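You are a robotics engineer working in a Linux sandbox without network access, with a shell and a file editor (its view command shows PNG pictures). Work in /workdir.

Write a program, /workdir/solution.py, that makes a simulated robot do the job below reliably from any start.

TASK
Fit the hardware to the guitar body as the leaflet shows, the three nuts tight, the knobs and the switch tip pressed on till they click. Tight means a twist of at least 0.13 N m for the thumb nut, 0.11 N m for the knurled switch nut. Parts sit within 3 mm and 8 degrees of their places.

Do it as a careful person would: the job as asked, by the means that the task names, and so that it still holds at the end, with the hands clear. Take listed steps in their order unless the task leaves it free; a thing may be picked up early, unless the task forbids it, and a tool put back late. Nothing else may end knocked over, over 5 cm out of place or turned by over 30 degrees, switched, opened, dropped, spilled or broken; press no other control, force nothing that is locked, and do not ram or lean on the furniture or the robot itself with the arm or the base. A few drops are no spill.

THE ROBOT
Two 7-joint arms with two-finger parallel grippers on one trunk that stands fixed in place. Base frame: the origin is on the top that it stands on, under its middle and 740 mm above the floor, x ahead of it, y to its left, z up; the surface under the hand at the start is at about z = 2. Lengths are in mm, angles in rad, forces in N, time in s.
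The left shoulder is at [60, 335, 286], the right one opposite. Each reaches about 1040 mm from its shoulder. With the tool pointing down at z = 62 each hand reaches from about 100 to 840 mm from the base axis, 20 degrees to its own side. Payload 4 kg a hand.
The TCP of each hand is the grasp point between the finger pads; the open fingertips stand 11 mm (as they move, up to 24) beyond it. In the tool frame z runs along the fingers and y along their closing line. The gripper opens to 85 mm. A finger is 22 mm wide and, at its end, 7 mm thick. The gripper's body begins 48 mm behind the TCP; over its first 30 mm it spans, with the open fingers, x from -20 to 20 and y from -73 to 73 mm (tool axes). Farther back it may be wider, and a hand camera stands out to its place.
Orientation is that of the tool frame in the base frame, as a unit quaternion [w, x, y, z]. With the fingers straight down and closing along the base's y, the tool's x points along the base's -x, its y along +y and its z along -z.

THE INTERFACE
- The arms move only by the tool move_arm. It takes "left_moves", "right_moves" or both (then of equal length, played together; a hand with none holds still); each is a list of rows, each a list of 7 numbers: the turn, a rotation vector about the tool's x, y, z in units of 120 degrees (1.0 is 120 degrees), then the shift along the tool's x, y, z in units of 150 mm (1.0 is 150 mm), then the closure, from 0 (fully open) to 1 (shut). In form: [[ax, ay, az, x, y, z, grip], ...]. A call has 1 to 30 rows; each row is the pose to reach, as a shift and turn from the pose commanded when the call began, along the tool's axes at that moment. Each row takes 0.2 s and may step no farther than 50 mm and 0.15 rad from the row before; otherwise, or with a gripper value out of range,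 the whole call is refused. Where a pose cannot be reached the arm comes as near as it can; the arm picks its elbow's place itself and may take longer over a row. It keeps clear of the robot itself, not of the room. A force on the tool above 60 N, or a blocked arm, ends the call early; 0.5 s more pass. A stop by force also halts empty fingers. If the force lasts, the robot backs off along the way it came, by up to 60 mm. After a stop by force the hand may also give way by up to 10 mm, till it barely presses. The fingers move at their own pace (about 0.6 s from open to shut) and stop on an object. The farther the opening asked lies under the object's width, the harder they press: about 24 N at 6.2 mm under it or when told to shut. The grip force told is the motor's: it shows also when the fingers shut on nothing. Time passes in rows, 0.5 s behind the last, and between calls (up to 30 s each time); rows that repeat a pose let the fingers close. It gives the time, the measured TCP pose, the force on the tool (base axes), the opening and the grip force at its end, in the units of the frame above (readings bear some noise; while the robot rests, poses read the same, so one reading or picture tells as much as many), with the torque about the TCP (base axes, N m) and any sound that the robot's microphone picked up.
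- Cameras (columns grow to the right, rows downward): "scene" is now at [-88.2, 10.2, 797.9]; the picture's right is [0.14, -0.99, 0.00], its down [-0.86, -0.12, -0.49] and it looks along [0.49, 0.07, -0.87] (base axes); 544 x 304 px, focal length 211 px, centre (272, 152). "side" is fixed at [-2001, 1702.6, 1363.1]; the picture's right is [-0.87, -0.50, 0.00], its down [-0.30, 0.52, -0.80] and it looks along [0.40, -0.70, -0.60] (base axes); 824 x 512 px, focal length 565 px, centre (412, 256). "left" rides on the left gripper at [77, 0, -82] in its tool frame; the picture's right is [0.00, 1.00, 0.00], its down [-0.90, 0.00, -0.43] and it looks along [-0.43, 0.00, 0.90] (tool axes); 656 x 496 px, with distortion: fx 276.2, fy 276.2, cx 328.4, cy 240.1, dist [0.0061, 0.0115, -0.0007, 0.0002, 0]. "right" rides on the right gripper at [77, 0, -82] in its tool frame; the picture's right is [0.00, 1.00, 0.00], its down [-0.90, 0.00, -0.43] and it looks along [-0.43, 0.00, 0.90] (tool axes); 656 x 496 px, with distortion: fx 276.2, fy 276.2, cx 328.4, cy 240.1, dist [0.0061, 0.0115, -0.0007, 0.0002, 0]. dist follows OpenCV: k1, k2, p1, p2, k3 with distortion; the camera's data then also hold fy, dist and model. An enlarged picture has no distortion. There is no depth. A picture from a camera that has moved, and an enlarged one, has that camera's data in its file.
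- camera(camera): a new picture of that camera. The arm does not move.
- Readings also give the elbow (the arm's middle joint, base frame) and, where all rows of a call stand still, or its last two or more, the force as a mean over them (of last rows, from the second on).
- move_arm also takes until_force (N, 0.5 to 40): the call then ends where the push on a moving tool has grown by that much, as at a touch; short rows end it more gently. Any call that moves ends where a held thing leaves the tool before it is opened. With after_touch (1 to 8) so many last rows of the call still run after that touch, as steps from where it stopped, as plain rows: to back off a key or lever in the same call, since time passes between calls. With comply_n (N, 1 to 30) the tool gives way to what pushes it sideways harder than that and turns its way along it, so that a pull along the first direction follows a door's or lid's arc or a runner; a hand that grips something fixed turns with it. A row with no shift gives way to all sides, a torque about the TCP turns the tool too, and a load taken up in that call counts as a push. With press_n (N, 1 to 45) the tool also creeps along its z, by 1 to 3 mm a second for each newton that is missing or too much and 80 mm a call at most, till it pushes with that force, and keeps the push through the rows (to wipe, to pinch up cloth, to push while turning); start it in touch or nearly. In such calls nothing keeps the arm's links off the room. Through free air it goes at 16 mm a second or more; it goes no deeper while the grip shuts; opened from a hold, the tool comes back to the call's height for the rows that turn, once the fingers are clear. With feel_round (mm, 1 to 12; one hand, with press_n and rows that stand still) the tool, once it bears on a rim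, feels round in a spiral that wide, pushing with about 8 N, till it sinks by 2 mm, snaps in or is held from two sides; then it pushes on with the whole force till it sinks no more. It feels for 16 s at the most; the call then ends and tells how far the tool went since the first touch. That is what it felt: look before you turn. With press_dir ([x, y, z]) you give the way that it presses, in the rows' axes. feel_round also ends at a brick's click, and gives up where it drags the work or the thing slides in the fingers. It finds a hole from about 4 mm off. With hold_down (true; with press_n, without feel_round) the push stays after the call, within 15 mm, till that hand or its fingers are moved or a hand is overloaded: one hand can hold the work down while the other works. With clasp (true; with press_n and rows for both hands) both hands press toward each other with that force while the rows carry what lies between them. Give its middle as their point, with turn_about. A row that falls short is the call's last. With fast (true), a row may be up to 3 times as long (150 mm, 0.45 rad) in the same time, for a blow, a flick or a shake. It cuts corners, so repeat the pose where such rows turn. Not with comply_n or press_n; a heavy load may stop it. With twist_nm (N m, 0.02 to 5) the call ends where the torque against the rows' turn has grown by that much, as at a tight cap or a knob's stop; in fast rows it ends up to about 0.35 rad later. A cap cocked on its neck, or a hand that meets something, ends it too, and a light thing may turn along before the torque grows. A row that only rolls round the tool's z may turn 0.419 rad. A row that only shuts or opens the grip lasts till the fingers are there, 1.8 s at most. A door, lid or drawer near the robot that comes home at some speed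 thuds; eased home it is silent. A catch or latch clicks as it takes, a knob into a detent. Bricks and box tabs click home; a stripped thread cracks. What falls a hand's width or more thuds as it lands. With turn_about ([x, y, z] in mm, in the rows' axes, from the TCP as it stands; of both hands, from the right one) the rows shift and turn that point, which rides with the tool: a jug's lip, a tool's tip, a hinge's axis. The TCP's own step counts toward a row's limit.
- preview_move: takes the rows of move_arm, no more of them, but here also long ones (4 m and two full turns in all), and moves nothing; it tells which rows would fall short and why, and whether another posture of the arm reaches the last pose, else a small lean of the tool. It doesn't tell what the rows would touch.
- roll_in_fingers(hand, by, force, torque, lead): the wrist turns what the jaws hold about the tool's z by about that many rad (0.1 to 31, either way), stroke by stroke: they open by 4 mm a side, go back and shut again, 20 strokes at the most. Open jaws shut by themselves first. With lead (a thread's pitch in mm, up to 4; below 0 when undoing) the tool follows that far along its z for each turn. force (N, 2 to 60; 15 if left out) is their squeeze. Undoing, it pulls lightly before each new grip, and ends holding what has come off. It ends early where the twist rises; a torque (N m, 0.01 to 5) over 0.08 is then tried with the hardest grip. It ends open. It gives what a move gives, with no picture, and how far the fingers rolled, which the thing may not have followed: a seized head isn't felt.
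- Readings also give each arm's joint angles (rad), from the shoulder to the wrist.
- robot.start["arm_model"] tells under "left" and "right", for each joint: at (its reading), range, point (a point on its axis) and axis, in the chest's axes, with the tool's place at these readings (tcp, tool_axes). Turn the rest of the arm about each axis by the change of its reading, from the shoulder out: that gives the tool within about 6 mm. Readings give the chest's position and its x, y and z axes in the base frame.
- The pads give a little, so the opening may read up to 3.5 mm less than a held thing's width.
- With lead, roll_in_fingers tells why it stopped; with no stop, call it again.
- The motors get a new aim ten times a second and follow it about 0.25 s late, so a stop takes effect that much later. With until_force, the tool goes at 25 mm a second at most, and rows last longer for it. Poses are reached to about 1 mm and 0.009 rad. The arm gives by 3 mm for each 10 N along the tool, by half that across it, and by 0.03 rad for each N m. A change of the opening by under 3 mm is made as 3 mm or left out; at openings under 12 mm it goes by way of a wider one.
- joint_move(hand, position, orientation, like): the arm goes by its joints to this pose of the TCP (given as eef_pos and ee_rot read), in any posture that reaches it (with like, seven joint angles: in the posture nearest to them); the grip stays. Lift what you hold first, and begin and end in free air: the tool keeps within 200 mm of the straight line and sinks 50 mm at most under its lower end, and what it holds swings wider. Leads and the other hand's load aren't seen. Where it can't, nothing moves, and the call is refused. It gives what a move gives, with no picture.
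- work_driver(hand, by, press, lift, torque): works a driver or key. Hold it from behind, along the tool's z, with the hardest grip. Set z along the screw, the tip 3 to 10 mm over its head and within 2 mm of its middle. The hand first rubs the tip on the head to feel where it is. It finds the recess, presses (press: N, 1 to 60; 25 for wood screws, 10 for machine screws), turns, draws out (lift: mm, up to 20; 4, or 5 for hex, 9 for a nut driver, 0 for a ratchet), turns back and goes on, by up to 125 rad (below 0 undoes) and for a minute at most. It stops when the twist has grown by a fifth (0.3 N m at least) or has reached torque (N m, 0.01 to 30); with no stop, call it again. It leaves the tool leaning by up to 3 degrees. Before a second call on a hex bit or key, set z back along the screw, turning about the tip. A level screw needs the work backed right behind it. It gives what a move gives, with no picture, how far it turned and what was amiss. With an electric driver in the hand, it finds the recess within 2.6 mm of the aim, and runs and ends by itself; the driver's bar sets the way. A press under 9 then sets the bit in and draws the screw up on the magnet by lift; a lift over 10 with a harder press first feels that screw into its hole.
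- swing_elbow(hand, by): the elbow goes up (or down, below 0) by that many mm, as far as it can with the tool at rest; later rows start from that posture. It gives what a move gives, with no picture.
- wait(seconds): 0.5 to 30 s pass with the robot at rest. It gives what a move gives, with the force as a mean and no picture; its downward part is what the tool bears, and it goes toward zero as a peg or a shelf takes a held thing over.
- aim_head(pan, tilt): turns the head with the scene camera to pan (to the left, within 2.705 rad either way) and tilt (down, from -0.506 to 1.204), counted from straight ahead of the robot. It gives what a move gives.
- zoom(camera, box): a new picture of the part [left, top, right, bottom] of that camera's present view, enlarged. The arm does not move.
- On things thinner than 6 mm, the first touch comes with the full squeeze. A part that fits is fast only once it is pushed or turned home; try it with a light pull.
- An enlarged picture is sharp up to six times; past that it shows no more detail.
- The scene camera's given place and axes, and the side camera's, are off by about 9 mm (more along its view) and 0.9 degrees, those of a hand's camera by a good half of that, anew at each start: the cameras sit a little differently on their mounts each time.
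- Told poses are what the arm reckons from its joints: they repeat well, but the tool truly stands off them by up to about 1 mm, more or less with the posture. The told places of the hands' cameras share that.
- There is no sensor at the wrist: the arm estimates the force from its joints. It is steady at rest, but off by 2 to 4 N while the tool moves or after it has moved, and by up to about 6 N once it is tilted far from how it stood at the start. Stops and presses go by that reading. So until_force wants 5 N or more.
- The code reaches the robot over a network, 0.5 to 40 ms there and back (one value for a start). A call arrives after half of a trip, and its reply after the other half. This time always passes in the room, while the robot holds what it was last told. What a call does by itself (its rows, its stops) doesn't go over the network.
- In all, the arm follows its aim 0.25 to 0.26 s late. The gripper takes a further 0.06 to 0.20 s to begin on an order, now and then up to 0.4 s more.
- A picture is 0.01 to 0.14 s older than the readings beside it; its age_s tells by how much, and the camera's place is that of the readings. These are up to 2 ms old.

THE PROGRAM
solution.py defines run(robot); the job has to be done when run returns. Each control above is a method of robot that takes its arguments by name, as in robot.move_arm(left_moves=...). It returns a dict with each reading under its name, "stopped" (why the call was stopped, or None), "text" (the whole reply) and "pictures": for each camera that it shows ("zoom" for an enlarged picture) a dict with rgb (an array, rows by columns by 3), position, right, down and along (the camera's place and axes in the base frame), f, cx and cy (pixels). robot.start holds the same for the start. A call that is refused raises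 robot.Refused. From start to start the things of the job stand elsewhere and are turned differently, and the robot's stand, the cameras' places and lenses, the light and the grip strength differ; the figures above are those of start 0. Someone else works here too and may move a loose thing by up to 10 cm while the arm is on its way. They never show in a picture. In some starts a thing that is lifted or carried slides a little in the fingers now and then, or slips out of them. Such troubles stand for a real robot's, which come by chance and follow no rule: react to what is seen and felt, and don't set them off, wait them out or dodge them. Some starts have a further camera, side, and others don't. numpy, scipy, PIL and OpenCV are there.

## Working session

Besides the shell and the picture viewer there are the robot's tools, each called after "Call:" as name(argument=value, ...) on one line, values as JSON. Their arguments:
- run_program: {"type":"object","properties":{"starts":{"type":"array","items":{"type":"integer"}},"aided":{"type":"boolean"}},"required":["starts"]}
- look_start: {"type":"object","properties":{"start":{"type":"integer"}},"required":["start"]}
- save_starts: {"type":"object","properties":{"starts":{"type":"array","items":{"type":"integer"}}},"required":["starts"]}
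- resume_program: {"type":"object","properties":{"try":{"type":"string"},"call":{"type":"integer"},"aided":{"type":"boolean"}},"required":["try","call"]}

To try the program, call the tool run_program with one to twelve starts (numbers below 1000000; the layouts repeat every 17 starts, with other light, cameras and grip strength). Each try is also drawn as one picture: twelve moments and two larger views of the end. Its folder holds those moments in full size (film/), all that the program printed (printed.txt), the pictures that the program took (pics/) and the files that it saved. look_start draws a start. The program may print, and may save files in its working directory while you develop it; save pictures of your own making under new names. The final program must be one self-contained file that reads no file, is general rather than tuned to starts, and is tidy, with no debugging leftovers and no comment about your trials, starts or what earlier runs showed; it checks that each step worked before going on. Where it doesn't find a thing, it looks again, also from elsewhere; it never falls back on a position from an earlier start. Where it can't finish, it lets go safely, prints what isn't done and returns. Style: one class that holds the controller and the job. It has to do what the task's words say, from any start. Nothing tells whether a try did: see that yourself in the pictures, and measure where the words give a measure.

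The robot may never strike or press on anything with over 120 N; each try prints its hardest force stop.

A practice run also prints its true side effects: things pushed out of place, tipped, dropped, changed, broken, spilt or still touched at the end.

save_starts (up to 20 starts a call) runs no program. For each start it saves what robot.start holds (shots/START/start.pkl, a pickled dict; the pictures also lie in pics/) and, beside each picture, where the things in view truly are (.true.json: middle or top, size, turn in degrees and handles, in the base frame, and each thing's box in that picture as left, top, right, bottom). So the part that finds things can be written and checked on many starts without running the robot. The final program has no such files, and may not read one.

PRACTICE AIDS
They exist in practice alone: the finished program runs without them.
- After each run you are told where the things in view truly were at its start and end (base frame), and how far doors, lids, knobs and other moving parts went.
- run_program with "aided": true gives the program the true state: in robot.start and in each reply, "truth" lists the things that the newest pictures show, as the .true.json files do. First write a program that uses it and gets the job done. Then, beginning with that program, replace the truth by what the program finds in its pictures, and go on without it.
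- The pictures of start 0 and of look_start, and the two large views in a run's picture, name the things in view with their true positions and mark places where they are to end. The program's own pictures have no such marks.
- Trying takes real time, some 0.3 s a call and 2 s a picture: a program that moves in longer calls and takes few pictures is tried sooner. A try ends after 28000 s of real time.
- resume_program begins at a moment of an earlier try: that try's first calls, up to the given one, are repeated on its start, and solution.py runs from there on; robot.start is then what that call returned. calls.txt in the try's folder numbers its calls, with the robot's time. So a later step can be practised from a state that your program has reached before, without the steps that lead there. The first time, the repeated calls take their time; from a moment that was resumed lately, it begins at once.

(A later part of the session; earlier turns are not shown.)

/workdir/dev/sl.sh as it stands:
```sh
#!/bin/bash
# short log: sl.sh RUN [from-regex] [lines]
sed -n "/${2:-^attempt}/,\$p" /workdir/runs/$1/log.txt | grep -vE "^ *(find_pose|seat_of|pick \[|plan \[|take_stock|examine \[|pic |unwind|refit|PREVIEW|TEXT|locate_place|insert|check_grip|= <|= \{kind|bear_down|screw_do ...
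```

Call:
run_program(starts=[379,388,390,382,378,374], aided=true)

```text
start 379: the program ran to its end; ended at 2416 s after 951 calls; force stops 0; side effects: none; picture: runs/023_start379/film.png
truly, at the start (base frame, mm): guitar body middle [337.0, 51.0, 37.0], turned -87.0 degrees; humbucker middle [380.0, -312.0, 31.0], turned -174.0 degrees; pickup ring middle [594.0, -343.0, 4.0], turned 144.0 degrees; bridge post middle [554.0, 397.0, 16.0], turned -169.0 degrees; humbucker middle [259.0, -352.0, 26.0], turned -23.0 degrees; pickup ring middle [483.0, -361.0, 16.0], turned 170.0 degrees; bridge post middle [216.0, 474.0, 20.0], turned -166.0 degrees; bridge middle [443.0, 308.0, 7.0], turned 89.0 degrees; tailpiece middle [449.0, 467.0, 10.0], turned -90.0 degrees; switch ring middle [483.0, -229.0, 27.0], turned -90.0 degrees; thumb nut middle [259.0, 466.0, 24.0], turned 39.0 degrees; black volume knob middle [435.0, 386.0, 9.0], turned -56.0 degrees; cream tone knob middle [385.0, 504.0, 9.0], turned 97.0 degrees; black volume knob middle [315.0, 370.0, 27.0], turned 95.0 degrees; cream tone knob middle [346.0, 426.0, 27.0], turned 107.0 degrees; knurled switch nut middle [426.0, -377.0, 4.0], turned 32.0 degrees
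truly, at the end (base frame, mm): guitar body middle [337.0, 51.0, 37.0], turned -87.0 degrees; humbucker middle [336.0, 68.0, 45.0], turned -87.0 degrees; pickup ring middle [336.0, 69.0, 50.0], turned 93.0 degrees; bridge post middle [297.0, 110.0, 48.0], turned 123.0 degrees; humbucker middle [342.0, -30.0, 45.0], turned 94.0 degrees; pickup ring middle [342.0, -30.0, 50.0], turned -87.0 degrees; bridge post middle [371.0, 115.0, 48.0], turned 130.0 degrees; bridge middle [334.0, 113.0, 61.0], turned -87.0 degrees; tailpiece middle [331.0, 159.0, 53.0], turned -87.0 degrees; switch ring middle [437.0, -62.0, 47.0], turned -65.0 degrees; thumb nut middle [290.0, 156.0, 66.0], turned -102.0 degrees; black volume knob middle [245.0, 165.0, 57.0], turned -106.0 degrees; cream tone knob middle [221.0, 202.0, 57.0], turned 84.0 degrees; black volume knob middle [242.0, 105.0, 57.0], turned 22.0 degrees; cream tone knob middle [203.0, 135.0, 57.0], turned 24.0 degrees; valve shield middle [287.0, 666.0, 56.0], turned -90.0 degrees
All parts are fitted.

start 388: the program ran to its end; ended at 2527 s after 1018 calls; force stops 0; side effects: none; picture: runs/023_start388/film.png
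truly, at the start (base frame, mm): guitar body middle [220.0, -593.0, 37.0], turned 178.0 degrees; humbucker middle [554.0, -1002.0, 13.0], turned 136.0 degrees; pickup ring middle [164.0, -864.0, 4.0], turned -154.0 degrees; bridge post middle [194.0, -276.0, 16.0], turned 116.0 degrees; humbucker middle [407.0, -840.0, 31.0], turned 71.0 degrees; pickup ring middle [229.0, -1042.0, 4.0], turned -73.0 degrees; bridge post middle [191.0, -131.0, 16.0], turned -78.0 degrees; bridge middle [291.0, -346.0, 21.0], turned -56.0 degrees; tailpiece middle [440.0, -138.0, 10.0], turned -106.0 degrees; switch ring middle [489.0, -856.0, 27.0], turned -88.0 degrees; thumb nut middle [166.0, -384.0, 6.0], turned 109.0 degrees; black volume knob middle [435.0, -269.0, 27.0], turned 27.0 degrees; cream tone knob middle [466.0, -355.0, 10.0], turned 65.0 degrees; thumb nut middle [393.0, -246.0, 24.0], turned 101.0 degrees; black volume knob middle [381.0, -301.0, 27.0], turned -110.0 degrees; cream tone knob middle [550.0, -252.0, 9.0], turned -112.0 degrees
truly, at the end (base frame, mm): guitar body middle [219.0, -593.0, 37.0], turned 180.0 degrees; humbucker middle [139.0, -593.0, 45.0], turned 0.0 degrees; pickup ring middle [237.0, -594.0, 50.0], turned 180.0 degrees; bridge post middle [280.0, -631.0, 48.0], turned 48.0 degrees; humbucker middle [237.0, -594.0, 45.0], turned 0.0 degrees; pickup ring middle [140.0, -593.0, 50.0], turned 0.0 degrees; bridge middle [280.0, -594.0, 61.0], turned 0.0 degrees; tailpiece middle [326.0, -593.0, 53.0], turned 179.0 degrees; switch ring middle [100.0, -684.0, 47.0], turned -87.0 degrees; thumb nut middle [326.0, -635.0, 66.0], turned 126.0 degrees; black volume knob middle [279.0, -502.0, 57.0], turned -9.0 degrees; cream tone knob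 middle [377.0, -486.0, 57.0], turned -57.0 degrees; thumb nut middle [327.0, -553.0, 66.0], turned 28.0 degrees; black volume knob middle [339.0, -508.0, 57.0], turned -141.0 degrees; cream tone knob middle [311.0, -464.0, 57.0], turned -152.0 degrees; knurled switch nut middle [100.0, -685.0, 52.0], turned -147.0 degrees
bridge: there is no room for the fingers
All parts are fitted.

start 390: the program ran to its end; ended at 3999 s after 1675 calls; force stops 0; side effects: none; picture: runs/023_start390/film.png
truly, at the start (base frame, mm): guitar body middle [365.0, -193.0, 37.0], turned -90.0 degrees; humbucker middle [291.0, -465.0, 31.0], turned -5.0 degrees; pickup ring middle [228.0, -634.0, 4.0], turned 91.0 degrees; humbucker middle [191.0, -558.0, 13.0], turned 15.0 degrees; pickup ring middle [388.0, -650.0, 4.0], turned -65.0 degrees; bridge middle [224.0, 253.0, 7.0], turned 109.0 degrees; tailpiece middle [165.0, 88.0, 7.0], turned 142.0 degrees; switch ring middle [483.0, -479.0, 27.0], turned -90.0 degrees; black volume knob middle [498.0, 50.0, 9.0], turned 105.0 degrees; cream tone knob middle [355.0, 222.0, 9.0], turned 41.0 degrees; black volume knob middle [406.0, 234.0, 9.0], turned -118.0 degrees; cream tone knob middle [468.0, 109.0, 27.0], turned 148.0 degrees; knurled switch nut middle [547.0, -590.0, 4.0], turned 28.0 degrees; switch tip middle [602.0, -520.0, 6.0], turned -23.0 degrees; guitar leaflet middle [628.0, -192.0, 133.0], turned -90.0 degrees; pickup board middle [375.0, -515.0, 16.0], turned -90.0 degrees
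truly, at the end (base frame, mm): guitar body middle [365.0, -193.0, 37.0], turned -90.0 degrees; humbucker middle [365.0, -175.0, 45.0], turned 90.0 degrees; pickup ring middle [365.0, -274.0, 50.0], turned 90.0 degrees; bridge post middle [402.0, -132.0, 48.0], turned -15.0 degrees; humbucker middle [365.0, -274.0, 45.0], turned 90.0 degrees; pickup ring middle [365.0, -175.0, 50.0], turned -90.0 degrees; bridge post middle [328.0, -132.0, 48.0], turned -29.0 degrees; bridge middle [224.0, 253.0, 7.0], turned 109.0 degrees; tailpiece middle [365.0, -86.0, 53.0], turned 90.0 degrees; switch ring middle [457.0, -312.0, 47.0], turned -23.0 degrees; black volume knob middle [498.0, 50.0, 9.0], turned 105.0 degrees; cream tone knob middle [355.0, 222.0, 9.0], turned 41.0 degrees; thumb nut middle [154.0, -83.0, 6.0], turned -118.0 degrees; black volume knob middle [406.0, 234.0, 9.0], turned -118.0 degrees; cream tone knob middle [468.0, 109.0, 27.0], turned 148.0 degrees; switch tip middle [601.0, -520.0, 6.0], turned -16.0 degrees
the bench: the hand met something on its way
bridge: it is nowhere to be seen
wivel(hand) > 1 and len(poses) > 6 and not self.held[hand]) or not self.passable(hand, poses):
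                                                                                 ~~~~~~~~~~~~~^^^^^^^^^^^^^
  File "solution.py", line 1028, in passable
    and "fall short" not in self.robot.preview_move(**self.rows(hand, some, winding))["text"])
                            ~~~~~~~~~~~~~~~~~~~~~~~^^^^^^^^^^^^^^^^^^^^^^^^^^^^^^^^^^
  File "solution.py", line 1864, in g
    if s.t>6200 or s.nz>480: raise Abort('too long')
                             ^^^^^^^^^^^^^^^^^^^^^^^
<run_path>.Abort: too long

start 382: the program ran to its end; ended at 2251 s after 881 calls; force stops 0; side effects: none; picture: runs/023_start382/film.png
truly, at the start (base frame, mm): guitar body middle [283.0, -10.0, 37.0], turned -1.0 degrees; humbucker middle [575.0, -358.0, 13.0], turned 177.0 degrees; pickup ring middle [414.0, -438.0, 4.0], turned 129.0 degrees; humbucker middle [287.0, -433.0, 13.0], turned 104.0 degrees; pickup ring middle [233.0, -223.0, 17.0], turned 58.0 degrees; bridge post middle [259.0, 185.0, 18.0], turned -25.0 degrees; bridge middle [507.0, 211.0, 9.0], turned 172.0 degrees; tailpiece middle [502.0, 458.0, 10.0], turned -6.0 degrees; switch ring middle [483.0, -279.0, 27.0], turned -90.0 degrees; black volume knob middle [359.0, 444.0, 9.0], turned 40.0 degrees; cream tone knob middle [435.0, 266.0, 9.0], turned -92.0 degrees; thumb nut middle [312.0, 213.0, 8.0], turned -54.0 degrees; black volume knob middle [170.0, 297.0, 9.0], turned -122.0 degrees; cream tone knob middle [359.0, 218.0, 11.0], turned -84.0 degrees; knurled switch nut middle [393.0, -339.0, 22.0], turned 21.0 degrees; switch tip middle [331.0, -235.0, 6.0], turned -86.0 degrees
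truly, at the end (base frame, mm): guitar body middle [284.0, -10.0, 37.0], turned -1.0 degrees; humbucker middle [266.0, -10.0, 45.0], turned 180.0 degrees; pickup ring middle [266.0, -10.0, 50.0], turned 179.0 degrees; bridge post middle [222.0, -46.0, 48.0], turned -43.0 degrees; humbucker middle [364.0, -11.0, 45.0], turned 179.0 degrees; pickup ring middle [363.0, -12.0, 50.0], turned -1.0 degrees; bridge post middle [223.0, 28.0, 48.0], turned -71.0 degrees; bridge middle [222.0, -9.0, 61.0], turned -1.0 degrees; tailpiece middle [177.0, -9.0, 53.0], turned 179.0 degrees; switch ring middle [403.0, 81.0, 47.0], turned -49.0 degrees; thumb nut middle [177.0, 32.0, 66.0], turned 47.0 degrees; black volume knob middle [223.0, -101.0, 57.0], turned -119.0 degrees; cream tone knob middle [125.0, -116.0, 57.0], turned -88.0 degrees; thumb nut middle [176.0, -50.0, 66.0], turned -67.0 degrees; black volume knob middle [163.0, -95.0, 57.0], turned -50.0 degrees; cream tone knob middle [191.0, -139.0, 57.0], turned -146.0 degrees
All parts are fitted.

start 378: the program ran to its end; ended at 2232 s after 879 calls; force stops 0; side effects: none; picture: runs/023_start378/film.png
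truly, at the start (base frame, mm): guitar body middle [350.0, 50.0, 37.0], turned -91.0 degrees; humbucker middle [262.0, -270.0, 31.0], turned -22.0 degrees; pickup ring middle [537.0, -388.0, 14.0], turned -34.0 degrees; humbucker middle [376.0, -253.0, 31.0], turned 103.0 degrees; pickup ring middle [259.0, -401.0, 4.0], turned -18.0 degrees; bridge post middle [569.0, 368.0, 16.0], turned -100.0 degrees; bridge middle [256.0, 331.0, 25.0], turned 39.0 degrees; tailpiece middle [186.0, 491.0, 7.0], turned 79.0 degrees; switch ring middle [504.0, -242.0, 27.0], turned -90.0 degrees; thumb nut middle [318.0, 466.0, 6.0], turned 169.0 degrees; black volume knob middle [170.0, 291.0, 9.0], turned 146.0 degrees; cream tone knob middle [449.0, 499.0, 9.0], turned 167.0 degrees; thumb nut middle [404.0, 346.0, 24.0], turned -131.0 degrees; black volume knob middle [548.0, 450.0, 9.0], turned 25.0 degrees; cream tone knob middle [150.0, 153.0, 9.0], turned -17.0 degrees; knurled switch nut middle [372.0, -387.0, 4.0], turned 81.0 degrees
truly, at the end (base frame, mm): guitar body middle [350.0, 50.0, 37.0], turned -91.0 degrees; humbucker middle [351.0, 68.0, 45.0], turned 89.0 degrees; pickup ring middle [351.0, 67.0, 50.0], turned -91.0 degrees; humbucker middle [349.0, -30.0, 45.0], turned 89.0 degrees; pickup ring middle [350.0, -30.0, 50.0], turned 89.0 degrees; bridge post middle [314.0, 113.0, 48.0], turned -167.0 degrees; bridge middle [351.0, 112.0, 61.0], turned -91.0 degrees; tailpiece middle [352.0, 158.0, 53.0], turned 89.0 degrees; switch ring middle [441.0, -69.0, 47.0], turned -78.0 degrees; thumb nut middle [393.0, 157.0, 66.0], turned 49.0 degrees; black volume knob middle [266.0, 171.0, 57.0], turned -136.0 degrees; cream tone knob middle [245.0, 210.0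, 57.0], turned 165.0 degrees; thumb nut middle [311.0, 159.0, 66.0], turned -174.0 degrees; black volume knob middle [259.0, 111.0, 57.0], turned -18.0 degrees; cream tone knob middle [222.0, 144.0, 57.0], turned 19.0 degrees; switch tip middle [441.0, -69.0, 68.0], turned -139.0 degrees
All parts are fitted.

start 374: the program ran to its end; ended at 1425 s after 679 calls; force stops 0; side effects: none; picture: runs/023_start374/film.png
truly, at the start (base frame, mm): guitar body middle [365.0, 7.0, 37.0], turned -90.0 degrees; humbucker middle [565.0, -281.0, 13.0], turned 40.0 degrees; pickup ring middle [361.0, -260.0, 22.0], turned -179.0 degrees; humbucker middle [208.0, -295.0, 26.0], turned 55.0 degrees; pickup ring middle [446.0, -422.0, 15.0], turned 22.0 degrees; bridge post middle [362.0, 259.0, 20.0], turned -51.0 degrees; bridge middle [164.0, 357.0, 7.0], turned -163.0 degrees; tailpiece middle [282.0, 469.0, 7.0], turned 136.0 degrees; switch ring middle [483.0, -279.0, 27.0], turned -90.0 degrees; black volume knob middle [293.0, 346.0, 27.0], turned -16.0 degrees; cream tone knob middle [565.0, 312.0, 9.0], turned 156.0 degrees; black volume knob middle [413.0, 245.0, 10.0], turned 122.0 degrees; cream tone knob middle [253.0, 335.0, 27.0], turned 21.0 degrees; switch tip middle [452.0, -235.0, 6.0], turned 78.0 degrees; knob board middle [375.0, 335.0, 9.0], turned -90.0 degrees; guitar leaflet middle [634.0, 10.0, 133.0], turned -90.0 degrees
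truly, at the end (base frame, mm): guitar body middle [365.0, 6.0, 37.0], turned -90.0 degrees; humbucker middle [365.0, 24.0, 45.0], turned 90.0 degrees; pickup ring middle [366.0, -73.0, 50.0], turned 90.0 degrees; humbucker middle [366.0, -74.0, 45.0], turned -90.0 degrees; pickup ring middle [364.0, 25.0, 50.0], turned 90.0 degrees; bridge post middle [362.0, 259.0, 20.0], turned -51.0 degrees; bridge middle [164.0, 357.0, 7.0], turned -163.0 degrees; tailpiece middle [282.0, 469.0, 7.0], turned 136.0 degrees; switch ring middle [446.0, -33.0, 47.0], turned 173.0 degrees; thumb nut middle [155.0, 195.0, 6.0], turned -21.0 degrees; black volume knob middle [293.0, 346.0, 27.0], turned -16.0 degrees; cream tone knob middle [565.0, 312.0, 9.0], turned 156.0 degrees; thumb nut middle [182.0, 128.0, 6.0], turned -76.0 degrees; black volume knob middle [413.0, 245.0, 10.0], turned 122.0 degrees; cream tone knob middle [253.0, 335.0, 27.0], turned 21.0 degrees; knurled switch nut middle [216.0, -409.0, 4.0], turned -21.0 degrees
switch ring: it slipped out of the fingers
Not fitted: switch ring, bridge post, bridge post, tailpiece, bridge, knurled switch nut, thumb nut, thumb nut, switch tip, cream tone knob, cream tone knob, black volume knob, black volume knob
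```

```bash
cd /workdir/dev; ./sl.sh 023_start374 "^attempt \[step4\]" 120 260
```

```text
attempt [step4] #375 t801.3 cpu166
 = {part={kind=switch ring pose=<[ 484.13 -277.97 24.87] z[-0.02 -0. 1. ] yaw-178.83> share=0.788} hand=right width=34 pose=<[ 483.65 -277.98 47.54] z[ 0.02 0. -1. ] yaw1.17> gap=6. direct=True cost=0.51}
 width 34.1 inhand <[-0. -0. 22.68] z[-0. -0. -1.] yaw-180.00>
 support body_edges.< 54/86=0.62
 infingers moved [ 0.13 -0.06 0.19] rot [-0.55 -0.11 0. ] share 0.82
 inhand <[ 0.13 -0.05 22.87] z[ 0. -0.01 -1. ] yaw-180.00> TRUE [458.0,-112.0,77.0] yaw-61.0 T2 z[75.0,78.0] est [ 457.61 -110.98 75.97]
 !! it slipped out of the fingers
 !! it slipped out of the fingers
attempt [step4] #396 t827.7 cpu170
 examined nothing for switch ring at [432. -38. 0.]
 examined nothing for switch ring at [260. -96. 0.]
 examined nothing for switch ring at [388. -16. 0.]
 examined TRUE [431.0,-41.0,47.0] yaw180.0 T180 z[46.0,48.0] est [430.38 -38.54 46.31] switch ring 0.78 z[-0.01 -0.02 1. ]
 drag [{kind=switch ring pose=<[430.39 -38.52 45.31] z[-0.01 -0.02 1. ] yaw-111.99> share=0.776}] #479 t1007.7 cpu235
 touching [[430.384 -38.54 46.840797] 40.059 [13.86 5.74 0. ] 5] = [left <[430.38 -38.54 69.83] z[ 0. 0. -1.] yaw60.00>]
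 examined TRUE [437.0,-38.0,47.0] yaw-178.0 T180 z[46.0,48.0] est [436.6 -36.27 46.68] switch ring 0.69 z[ 0. -0.02 1. ]
attempt [step4] #492 t1034.9 cpu241
 drag [{kind=switch ring pose=<[436.6 -36.25 45.68] z[ 0. -0.02 1. ] yaw-88.67> share=0.695}] #492 t1034.9 cpu245
 touching [[436.596 -36.271 46.840797] 40.059 [ 0. 15. 0.] 5] = [left <[436.6 -36.27 69.83] z[ 0. 0. -1.] yaw52.50>]
 #497 move_arm left [14.] -> t1051.4 [437.1,-26.6,71.8] F[1.6,-0.1,2.7] w0.0 STOP=the held thing left the tool {}
 examined TRUE [439.0,-31.0,47.0] yaw-179.0 T180 z[46.0,48.0] est [439.4 -28.7 46.54] switch ring 0.75 z[0.01 0. 1. ]
attempt [step4] #505 t1058.8 cpu252
 drag [{kind=switch ring pose=<[439.39 -28.7 45.54] z[0.01 0. 1. ] yaw3.06> share=0.754}] #505 t1058.8 cpu255
 touching [[439.395 -28.705 46.840797] 40.059 [ 5.74 13.86 0. ] 5] = [left <[439.4 -28.7 69.83] z[ 0. 0. -1.] yaw37.50>]
 examined TRUE [444.0,-27.0,47.0] yaw-177.0 T180 z[46.0,48.0] est [444.35 -25.29 45.94] switch ring 0.69 z[ 0. -0.01 1. ]
attempt [step4] #518 t1084.8 cpu263
 drag [{kind=switch ring pose=<[444.35 -25.28 44.94] z[ 0. -0.01 1. ] yaw-68.59> share=0.687}] #518 t1084.8 cpu267
 touching [[444.354 -25.289 46.840797] 40.059 [ 5.74 13.86 0. ] 5] = [left <[444.35 -25.29 69.83] z[ 0. 0. -1.] yaw0.00>]
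 examined TRUE [449.0,-13.0,47.0] yaw-177.0 T180 z[46.0,48.0] est [448.95 -11.52 46.49] switch ring 0.74 z[-0. -0. 1.]
attempt [step4] #531 t1113.3 cpu275
 drag [{kind=switch ring pose=<[448.95 -11.52 45.49] z[-0. -0. 1.] yaw-124.50> share=0.743}] #531 t1113.3 cpu279
 touching [[448.948 -11.519 46.840797] 40.059 [ -5.74 -13.86 0. ] 5] = [left <[448.95 -11.52 69.83] z[ 0. 0. -1.] yaw0.00>]
 #536 move_arm left [14.] -> t1133.3 [445.4,-21.7,71.4] F[0.9,-0.3,3.6] w0.0 STOP=FORCE {}
 examined TRUE [451.0,-12.0,47.0] yaw177.0 T180 z[46.0,48.0] est [450.68 -10.44 46.56] switch ring 0.67 z[-0.01 -0. 1. ]
attempt [step4] #544 t1140.6 cpu287
 drag [{kind=switch ring pose=<[450.69 -10.44 45.56] z[-0.01 -0. 1. ] yaw-174.70> share=0.672}] #544 t1140.6 cpu291
 touching [[450.678 -10.444 46.840797] 40.059 [ 0. 15. 0.] 5] = [left <[450.68 -10.44 69.83] z[ 0. 0. -1.] yaw0.00>]
 examined TRUE [451.0,-8.0,47.0] yaw176.0 T180 z[46.0,48.0] est [451.02 -6. 46.13] switch ring 0.67 z[ 0.01 -0.01 1. ]
attempt [step4] #557 t1168.1 cpu299
 drag [{kind=switch ring pose=<[451. -5.99 45.13] z[ 0.01 -0.01 1. ] yaw-22.44> share=0.668}] #557 t1168.1 cpu304
 touching [[451.017 -5.999 46.840797] 40.059 [ -5.74 -13.86 0. ] 5] = [left <[451.02 -6. 69.83] z[ 0. 0. -1.] yaw0.00>]
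 examined TRUE [447.0,-15.0,47.0] yaw176.0 T180 z[46.0,48.0] est [447.35 -12.93 46.06] switch ring 0.65 z[ 0.01 -0. 1. ]
attempt [step4] #570 t1195.5 cpu311
 drag [{kind=switch ring pose=<[447.34 -12.93 45.06] z[ 0.01 -0. 1. ] yaw-26.82> share=0.65}] #570 t1195.5 cpu314
 touching [[447.351 -12.933 46.840797] 40.059 [ -5.74 -13.86 0. ] 5] = [left <[447.35 -12.93 69.83] z[ 0. 0. -1.] yaw0.00>]
 #575 move_arm left [14.] -> t1214.0 [441.9,-27.4,71.8] F[1.4,2.2,2.3] w0.0 STOP=the held thing left the tool {}
 examined TRUE [443.0,-23.0,47.0] yaw174.0 T180 z[46.0,48.0] est [443.46 -21.92 46.15] switch ring 0.66 z[0.01 0. 1. ]
attempt [step4] #583 t1221.6 cpu321
 drag [{kind=switch ring pose=<[443.45 -21.92 45.15] z[0.01 0. 1. ] yaw11.49> share=0.661}] #583 t1221.6 cpu324
 touching [[443.461 -21.916 46.840797] 40.059 [ 5.74 13.86 0. ] 5] = [left <[443.46 -21.92 69.83] z[ 0. 0. -1.] yaw0.00>]
 examined TRUE [447.0,-17.0,47.0] yaw174.0 T180 z[46.0,48.0] est [447.2 -15.07 46.58] switch ring 0.75 z[ 0. -0.01 1. ]
attempt [step4] #596 t1246.1 cpu332
 drag [{kind=switch ring pose=<[447.2 -15.06 45.58] z[ 0. -0.01 1. ] yaw-79.07> share=0.748}] #596 t1246.1 cpu336
 touching [[447.203 -15.069 46.840797] 40.059 [ -5.74 -13.86 0. ] 5] = [left <[447.2 -15.07 69.83] z[ 0. 0. -1.] yaw0.00>]
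 examined TRUE [444.0,-23.0,47.0] yaw174.0 T180 z[46.0,48.0] est [444.43 -21.68 46.66] switch ring 0.68 z[-0. 0. 1.]
attempt [step4] #609 t1273.4 cpu343
 drag [{kind=switch ring pose=<[444.43 -21.69 45.66] z[-0. 0. 1.] yaw119.27> share=0.685}] #609 t1273.4 cpu346
 touching [[444.429 -21.683 46.840797] 40.059 [ 5.74 13.86 0. ] 5] = [left <[444.43 -21.68 69.83] z[ 0. 0. -1.] yaw0.00>]
 examined TRUE [448.0,-18.0,47.0] yaw176.0 T180 z[46.0,48.0] est [448.22 -16.27 46.41] switch ring 0.72 z[ 0.01 -0.01 1. ]
attempt [step4] #622 t1299.0 cpu354
 drag [{kind=switch ring pose=<[448.21 -16.26 45.41] z[ 0.01 -0.01 1. ] yaw-43.46> share=0.719}] #622 t1299.0 cpu358
 touching [[448.222 -16.272 46.840797] 40.059 [ -5.74 -13.86 0. ] 5] = [left <[448.22 -16.27 69.83] z[ 0. 0. -1.] yaw0.00>]
 #627 move_arm left [14.] -> t1318.7 [443.2,-30.0,71.7] F[0.6,0.2,1.8] w0.0 STOP=the held thing left the tool {}
 examined TRUE [446.0,-26.0,47.0] yaw174.0 T180 z[46.0,48.0] est [445.79 -24.02 46.8 ] switch ring 0.74 z[0. 0.01 1. ]
attempt [step4] #635 t1326.3 cpu365
 drag [{kind=switch ring pose=<[445.79 -24.02 45.8 ] z[0. 0.01 1. ] yaw78.53> share=0.742}] #635 t1326.3 cpu369
 touching [[445.795 -24.018 46.840797] 40.059 [ 0. 15. 0.] 5] = [left <[445.79 -24.02 69.83] z[ 0. 0. -1.] yaw0.00>]
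 examined TRUE [446.0,-20.0,47.0] yaw173.0 T180 z[46.0,48.0] est [446.44 -18.66 46.61] switch ring 0.72 z[ 0.01 -0.01 1. ]
attempt [step4] #648 t1353.5 cpu376
 drag [{kind=switch ring pose=<[446.43 -18.65 45.61] z[ 0.01 -0.01 1. ] yaw-44.98> share=0.718}] #648 t1353.5 cpu379
 touching [[446.443 -18.662 46.840797] 40.059 [ -0. -15. 0.] 5] = [left <[446.44 -18.66 69.83] z[ 0. 0. -1.] yaw0.00>]
 examined TRUE [446.0,-22.0,47.0] yaw173.0 T180 z[46.0,48.0] est [446.56 -20.5 46.65] switch ring 0.67 z[-0.01 0. 1. ]
attempt [step4] #661 t1378.1 cpu386
 drag [{kind=switch ring pose=<[446.56 -20.51 45.65] z[-0.01 0. 1. ] yaw149.20> share=0.668}] #661 t1378.1 cpu390
 touching [[446.555 -20.504 46.840797] 40.059 [ -0. -15. 0.] 5] = [left <[446.56 -20.5 69.83] z[ 0. 0. -1.] yaw0.00>]
 #666 move_arm left [14.] -> t1397.8 [445.4,-35.8,71.9] F[0.9,0.5,1.5] w0.0 STOP=the held thing left the tool {}
 examined TRUE [446.0,-33.0,47.0] yaw173.0 T180 z[46.0,48.0] est [446.08 -31.21 46.52] switch ring 0.74 z[0.01 0. 1. ]
withdraw [] #674 t1405.3 cpu397
END done 4 t 1425.5 cpu 397.638587141 calls 679 pics 146
```

```bash
cd /workdir/dev; grep -nE "examined|^find_bench|^ *find_bench|^attempt|!!|take_stock" ../runs/023_start390/log.txt | cut -c1-200 | head -150
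```

```text
22:find_bench [] #23 t47.6 cpu6
62: take_stock [[v8 v9 v10 v11 v12 v13 v14 v15 v16 v17 v18 v19 v20] 8] #110 t259.9 cpu42
68:    examined TRUE [191.0, -558.0, 13.0] yaw15.0 T0 z[0.0, 26.0] est [ 191.45 -557.45   12.66] humbucker 0.87 z[-0.01 -0.    1.  ]
74:    examined TRUE [291.0, -465.0, 31.0] yaw-5.0 T0 z[18.0, 44.0] est [ 291.27 -464.39   30.73] humbucker 0.84 z[-0.01 -0.    1.  ]
80:    examined TRUE [228.0, -634.0, 4.0] yaw91.0 T0 z[0.0, 8.0] est [ 228.46 -633.63    3.26] pickup ring 0.87 z[-0.   -0.01  1.  ]
86:    examined TRUE [388.0, -650.0, 4.0] yaw-65.0 T0 z[0.0, 8.0] est [ 388.49 -649.71    3.09] pickup ring 0.84 z[-0.  0.  1.]
92:    examined TRUE [165.0, 88.0, 7.0] yaw142.0 T0 z[0.0, 14.0] est [165.46  87.86   6.84] tailpiece 0.72 z[-0.03  0.02  1.  ]
102:    examined TRUE [224.0, 253.0, 7.0] yaw109.0 T90 z[0.0, 14.0] est [224.8  252.24   6.11] bridge 0.53 z[ 0.57 -0.82  0.03]
108:    examined TRUE [483.0, -479.0, 27.0] yaw-90.0 T0 z[26.0, 28.0] est [ 483.39 -478.62   26.02] switch ring 0.87 z[0. 0. 1.]
117:    examined TRUE [468.0, 109.0, 27.0] yaw148.0 T0 z[18.0, 36.0] est [468.21 109.07  26.49] cream tone knob 0.62 z[ 0.   -0.01  1.  ]
126:    examined TRUE [355.0, 222.0, 9.0] yaw41.0 T0 z[0.0, 18.0] est [355.27 222.19   8.51] cream tone knob 0.58 z[-0.   -0.01  1.  ]
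132:    examined TRUE [498.0, 50.0, 9.0] yaw105.0 T0 z[0.0, 18.0] est [498.39  50.22   8.84] black volume knob 0.58 z[-0.01  0.01  1.  ]
138:    examined TRUE [406.0, 234.0, 9.0] yaw-118.0 T0 z[0.0, 18.0] est [406.17 234.3    7.5 ] black volume knob 0.64 z[-0.01 -0.01  1.  ]
144:    examined TRUE [81.0, 77.0, 16.0] yaw-23.0 T0 z[0.0, 32.0] est [81.17 76.36 15.24] bridge post 0.67 z[-0.  0.  1.]
147:   !! the hand met something on its way
148:  !! the hand met something on its way
149: !! the hand met something on its way
150:find_bench [] #195 t448.2 cpu125
184: take_stock [[v53 v54 v55 v56 v57 v58 v59 v60 v61 v62 v63 v64 v65] 8] #262 t558.7 cpu151
190:    examined TRUE [191.0, -558.0, 13.0] yaw15.0 T0 z[0.0, 26.0] est [ 191.49 -557.4    12.32] humbucker 0.84 z[-0.01 -0.    1.  ]
196:    examined TRUE [291.0, -465.0, 31.0] yaw-5.0 T0 z[18.0, 44.0] est [ 291.33 -464.67   30.51] humbucker 0.85 z[-0. -0.  1.]
202:    examined TRUE [228.0, -634.0, 4.0] yaw91.0 T0 z[0.0, 8.0] est [ 228.21 -633.74    3.45] pickup ring 0.80 z[-0.  0.  1.]
208:    examined TRUE [388.0, -650.0, 4.0] yaw-65.0 T0 z[0.0, 8.0] est [ 388.31 -649.79    3.34] pickup ring 0.83 z[-0.01  0.01  1.  ]
214:    examined TRUE [165.0, 88.0, 7.0] yaw142.0 T0 z[0.0, 14.0] est [165.15  87.94   5.63] tailpiece 0.79 z[ 0.01 -0.01  1.  ]
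221:    examined nothing for bridge at [ 274. -298.    0.]
228:    examined nothing for bridge at [258. -84.   0.]
235:    examined nothing for bridge at [ 458. -282.    0.]
242:    examined nothing for bridge at [ 264. -284.    0.]
251:    examined nothing for bridge at [ 436. -222.    0.]
258:    examined nothing for bridge at [ 296. -224.    0.]
267:    examined nothing for bridge at [482.  80.   0.]
276:    examined nothing for bridge at [496. 112.   0.]
282:    examined TRUE [483.0, -479.0, 27.0] yaw-90.0 T0 z[26.0, 28.0] est [ 483.37 -478.53   26.09] switch ring 0.88 z[-0.01 -0.    1.  ]
291:    examined TRUE [468.0, 109.0, 27.0] yaw148.0 T0 z[18.0, 36.0] est [468.25 109.27  26.22] cream tone knob 0.61 z[0. 0. 1.]
300:    examined TRUE [81.0, 77.0, 16.0] yaw-23.0 T0 z[0.0, 32.0] est [80.7  76.92 15.89] bridge post 0.70 z[ 0.   -0.01  1.  ]
309:    examined TRUE [289.0, 46.0, 16.0] yaw-24.0 T0 z[0.0, 32.0] est [289.26  46.47  15.68] bridge post 0.65 z[-0.  0.  1.]
319:    examined nothing for cream tone knob at [ 272. -314.    0.]
329:    examined nothing for cream tone knob at [ 276. -284.    0.]
340:    examined TRUE [547.0, -590.0, 4.0] yaw28.0 T0 z[0.0, 8.0] est [ 547.39 -589.3     3.48] knurled switch nut 0.73 z[ 0.   -0.01  1.  ]
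348:    examined nothing for cream tone knob at [ 270. -114.    0.]
358:    examined nothing for cream tone knob at [ 242. -164.    0.]
366:    examined nothing for cream tone knob at [258. -88.   0.]
376:    examined nothing for cream tone knob at [262. 112.   0.]
386:    examined nothing for cream tone knob at [ 268. -298.    0.]
394:    examined nothing for cream tone knob at [ 294. -256.    0.]
400:    examined TRUE [498.0, 50.0, 9.0] yaw105.0 T0 z[0.0, 18.0] est [498.26  50.     7.38] black volume knob 0.57 z[-0.02  0.03  1.  ]
405:    examined nothing for black volume knob at [ 40. -20.   0.]
412:    examined nothing for black volume knob at [ 122. -358.    0.]
419:    examined nothing for black volume knob at [48. 16.  0.]
428:    examined nothing for black volume knob at [58.  4.  0.]
435:    examined nothing for black volume knob at [ 342. -310.    0.]
440:    examined nothing for black volume knob at [ 714. -112.    0.]
445:    examined nothing for black volume knob at [156. -80.   0.]
452:    examined nothing for black volume knob at [262. 112.   0.]
458:    examined TRUE [260.0, 110.0, 24.0] yaw9.0 T0 z[18.0, 30.0] est [260.   110.24  23.27] thumb nut 0.68 z[-0.01  0.    1.  ]
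464:    examined TRUE [154.0, -83.0, 6.0] yaw-118.0 T0 z[0.0, 12.0] est [154.21 -83.02   4.45] thumb nut 0.68 z[-0.01 -0.    1.  ]
470:    examined nothing for switch tip at [ 672. -554.    0.]
478:    examined nothing for switch tip at [ 528. -582.    0.]
486:    examined nothing for switch tip at [530.  76.   0.]
492:    examined nothing for switch tip at [528. 166.   0.]
500:    examined nothing for switch tip at [ 340. -266.    0.]
508:    examined nothing for switch tip at [ 528. -566.    0.]
516:    examined nothing for switch tip at [ 528. -546.    0.]
524:    examined nothing for switch tip at [528. 154.   0.]
525:attempt [step0] #612 t1518.2 cpu682
564:attempt [step1] #641 t1566.1 cpu685
603:attempt [step2] #669 t1606.9 cpu689
640:attempt [step3] #697 t1644.8 cpu692
677:attempt [step4] #725 t1684.8 cpu695
714:attempt [step5] #753 t1723.2 cpu698
754:attempt [step6] #782 t1770.5 cpu707
794:attempt [step7] #810 t1809.5 cpu712
836:attempt [step8] #838 t1850.0 cpu715
853:  take_stock [[v229 v230 v231 v232 v233 v234 v235 v236 v237 v238 v239 v240] 8] #882 t1926.9 cpu719
860:     examined nothing for bridge at [ 428. -216.    0.]
871:     examined nothing for bridge at [ 694. -550.    0.]
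878:     examined nothing for bridge at [ 254. -150.    0.]
887:     examined nothing for bridge at [ 34. -28.   0.]
896:     examined nothing for bridge at [32. 40.  0.]
905:     examined nothing for bridge at [ 244. -104.    0.]
912:     examined nothing for bridge at [ 264. -196.    0.]
921:     examined nothing for bridge at [36. 26.  0.]
931:     examined nothing for cream tone knob at [ 702. -562.    0.]
941:     examined nothing for cream tone knob at [ 248. -134.    0.]
951:     examined nothing for cream tone knob at [ 246. -118.    0.]
961:     examined nothing for cream tone knob at [ 430. -224.    0.]
971:     examined nothing for cream tone knob at [ 386. -234.    0.]
981:     examined nothing for cream tone knob at [ 342. -112.    0.]
991:     examined nothing for cream tone knob at [ 434. -240.    0.]
1001:     examined nothing for cream tone knob at [ 426. -208.    0.]
1008:     examined nothing for black volume knob at [48.  8.  0.]
1015:     examined nothing for black volume knob at [ 48. -10.   0.]
1022:     examined nothing for black volume knob at [ 344. -314.    0.]
1027:     examined nothing for black volume knob at [ 32. -30.   0.]
1034:     examined nothing for black volume knob at [42. 24.  0.]
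1041:     examined nothing for black volume knob at [ 344. -330.    0.]
1046:     examined nothing for black volume knob at [224.  16.   0.]
1053:     examined nothing for black volume knob at [ 418. -342.    0.]
1059:     examined nothing for switch tip at [ 706. -576.    0.]
1069:     examined nothing for switch tip at [530. 140.   0.]
1077:     examined nothing for switch tip at [530.  80.   0.]
1085:     examined nothing for switch tip at [530. 150.   0.]
1093:     examined nothing for switch tip at [530. 106.   0.]
1101:     examined nothing for switch tip at [530. 176.   0.]
1109:     examined nothing for switch tip at [530. 160.   0.]
1117:     examined nothing for switch tip at [530. 130.   0.]
1118:  find_bench [] #1168 t2659.8 cpu1092
1155:   take_stock [[v330 v331 v332 v333 v334 v335 v336 v337 v338 v339 v340 v341 v342] 8] #1237 t2789.2 cpu1118
1164:      examined nothing for bridge at [ 692. -548.    0.]
1171:      examined nothing for bridge at [ 426. -206.    0.]
1180:      examined nothing for bridge at [ 32. -30.   0.]
1187:      examined nothing for bridge at [ 246. -120.    0.]
1196:      examined nothing for bridge at [32. 40.  0.]
1207:      examined nothing for bridge at [ 708. -562.    0.]
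1214:      examined nothing for bridge at [ 704. -596.    0.]
1223:      examined nothing for bridge at [482.  82.   0.]
1232:      examined TRUE [468.0, 109.0, 27.0] yaw148.0 T0 z[18.0, 36.0] est [468.04 109.06  25.93] cream tone knob 0.61 z[-0.01 -0.    1.  ]
1243:      examined nothing for cream tone knob at [ 702. -558.    0.]
1252:      examined TRUE [547.0, -590.0, 4.0] yaw28.0 T0 z[0.0, 8.0] est [ 547.46 -589.64    3.74] knurled switch nut 0.79 z[ 0.02 -0.01  1.  ]
1262:      examined nothing for cream tone knob at [ 386. -234.    0.]
1272:      examined nothing for cream tone knob at [ 246. -118.    0.]
1280:      examined nothing for cream tone knob at [500.  52.   0.]
1290:      examined nothing for cream tone knob at [ 386. -216.    0.]
1300:      examined nothing for cream tone knob at [ 428. -218.    0.]
1310:      examined nothing for cream tone knob at [ 342. -112.    0.]
1319:      examined nothing for cream tone knob at [ 702. -584.    0.]
1327:      examined TRUE [498.0, 50.0, 9.0] yaw105.0 T0 z[0.0, 18.0] est [498.26  49.89   7.68] black volume knob 0.56 z[-0.01  0.02  1.  ]
1332:      examined nothing for black volume knob at [48. 14.  0.]
1337:      examined nothing for black volume knob at [ 48. -12.   0.]
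1342:      examined nothing for black volume knob at [ 40. -26.   0.]
1349:      examined nothing for black volume knob at [ 346. -316.    0.]
1354:      examined nothing for black volume knob at [40. 28.  0.]
1359:      examined nothing for black volume knob at [ 484. -412.    0.]
1366:      examined nothing for black volume knob at [ 344. -332.    0.]
1373:      examined nothing for black volume knob at [58.  0.  0.]
1379:      examined TRUE [260.0, 110.0, 24.0] yaw9.0 T0 z[18.0, 30.0] est [259.83 110.26  23.57] thumb nut 0.68 z[-0. -0.  1.]
1385:      examined TRUE [154.0, -83.0, 6.0] yaw-118.0 T0 z[0.0, 12.0] est [153.7  -82.86   5.85] thumb nut 0.69 z[-0. -0.  1.]
1391:      examined nothing for switch tip at [ 704. -576.    0.]
1401:      examined nothing for switch tip at [530. 170.   0.]
1409:      examined nothing for switch tip at [530. 138.   0.]
1417:      examined nothing for switch tip at [530. 158.   0.]
1425:      examined nothing for switch tip at [530. 148.   0.]
1433:      examined nothing for switch tip at [530. 128.   0.]
1441:      examined nothing for switch tip at [530. 118.   0.]
1449:      examined nothing for switch tip at [530. 106.   0.]
1450:  !! it is nowhere to be seen
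1451: !! it is nowhere to be seen
1452:attempt [step8] #1547 t3547.7 cpu1458
1468:  take_stock [[v443 v444 v445 v446 v447 v448 v449 v450 v451 v452 v453 v454] 8] #1590 t3619.6 cpu1462
1477:     examined nothing for bridge at [ 450. -250.    0.]
```

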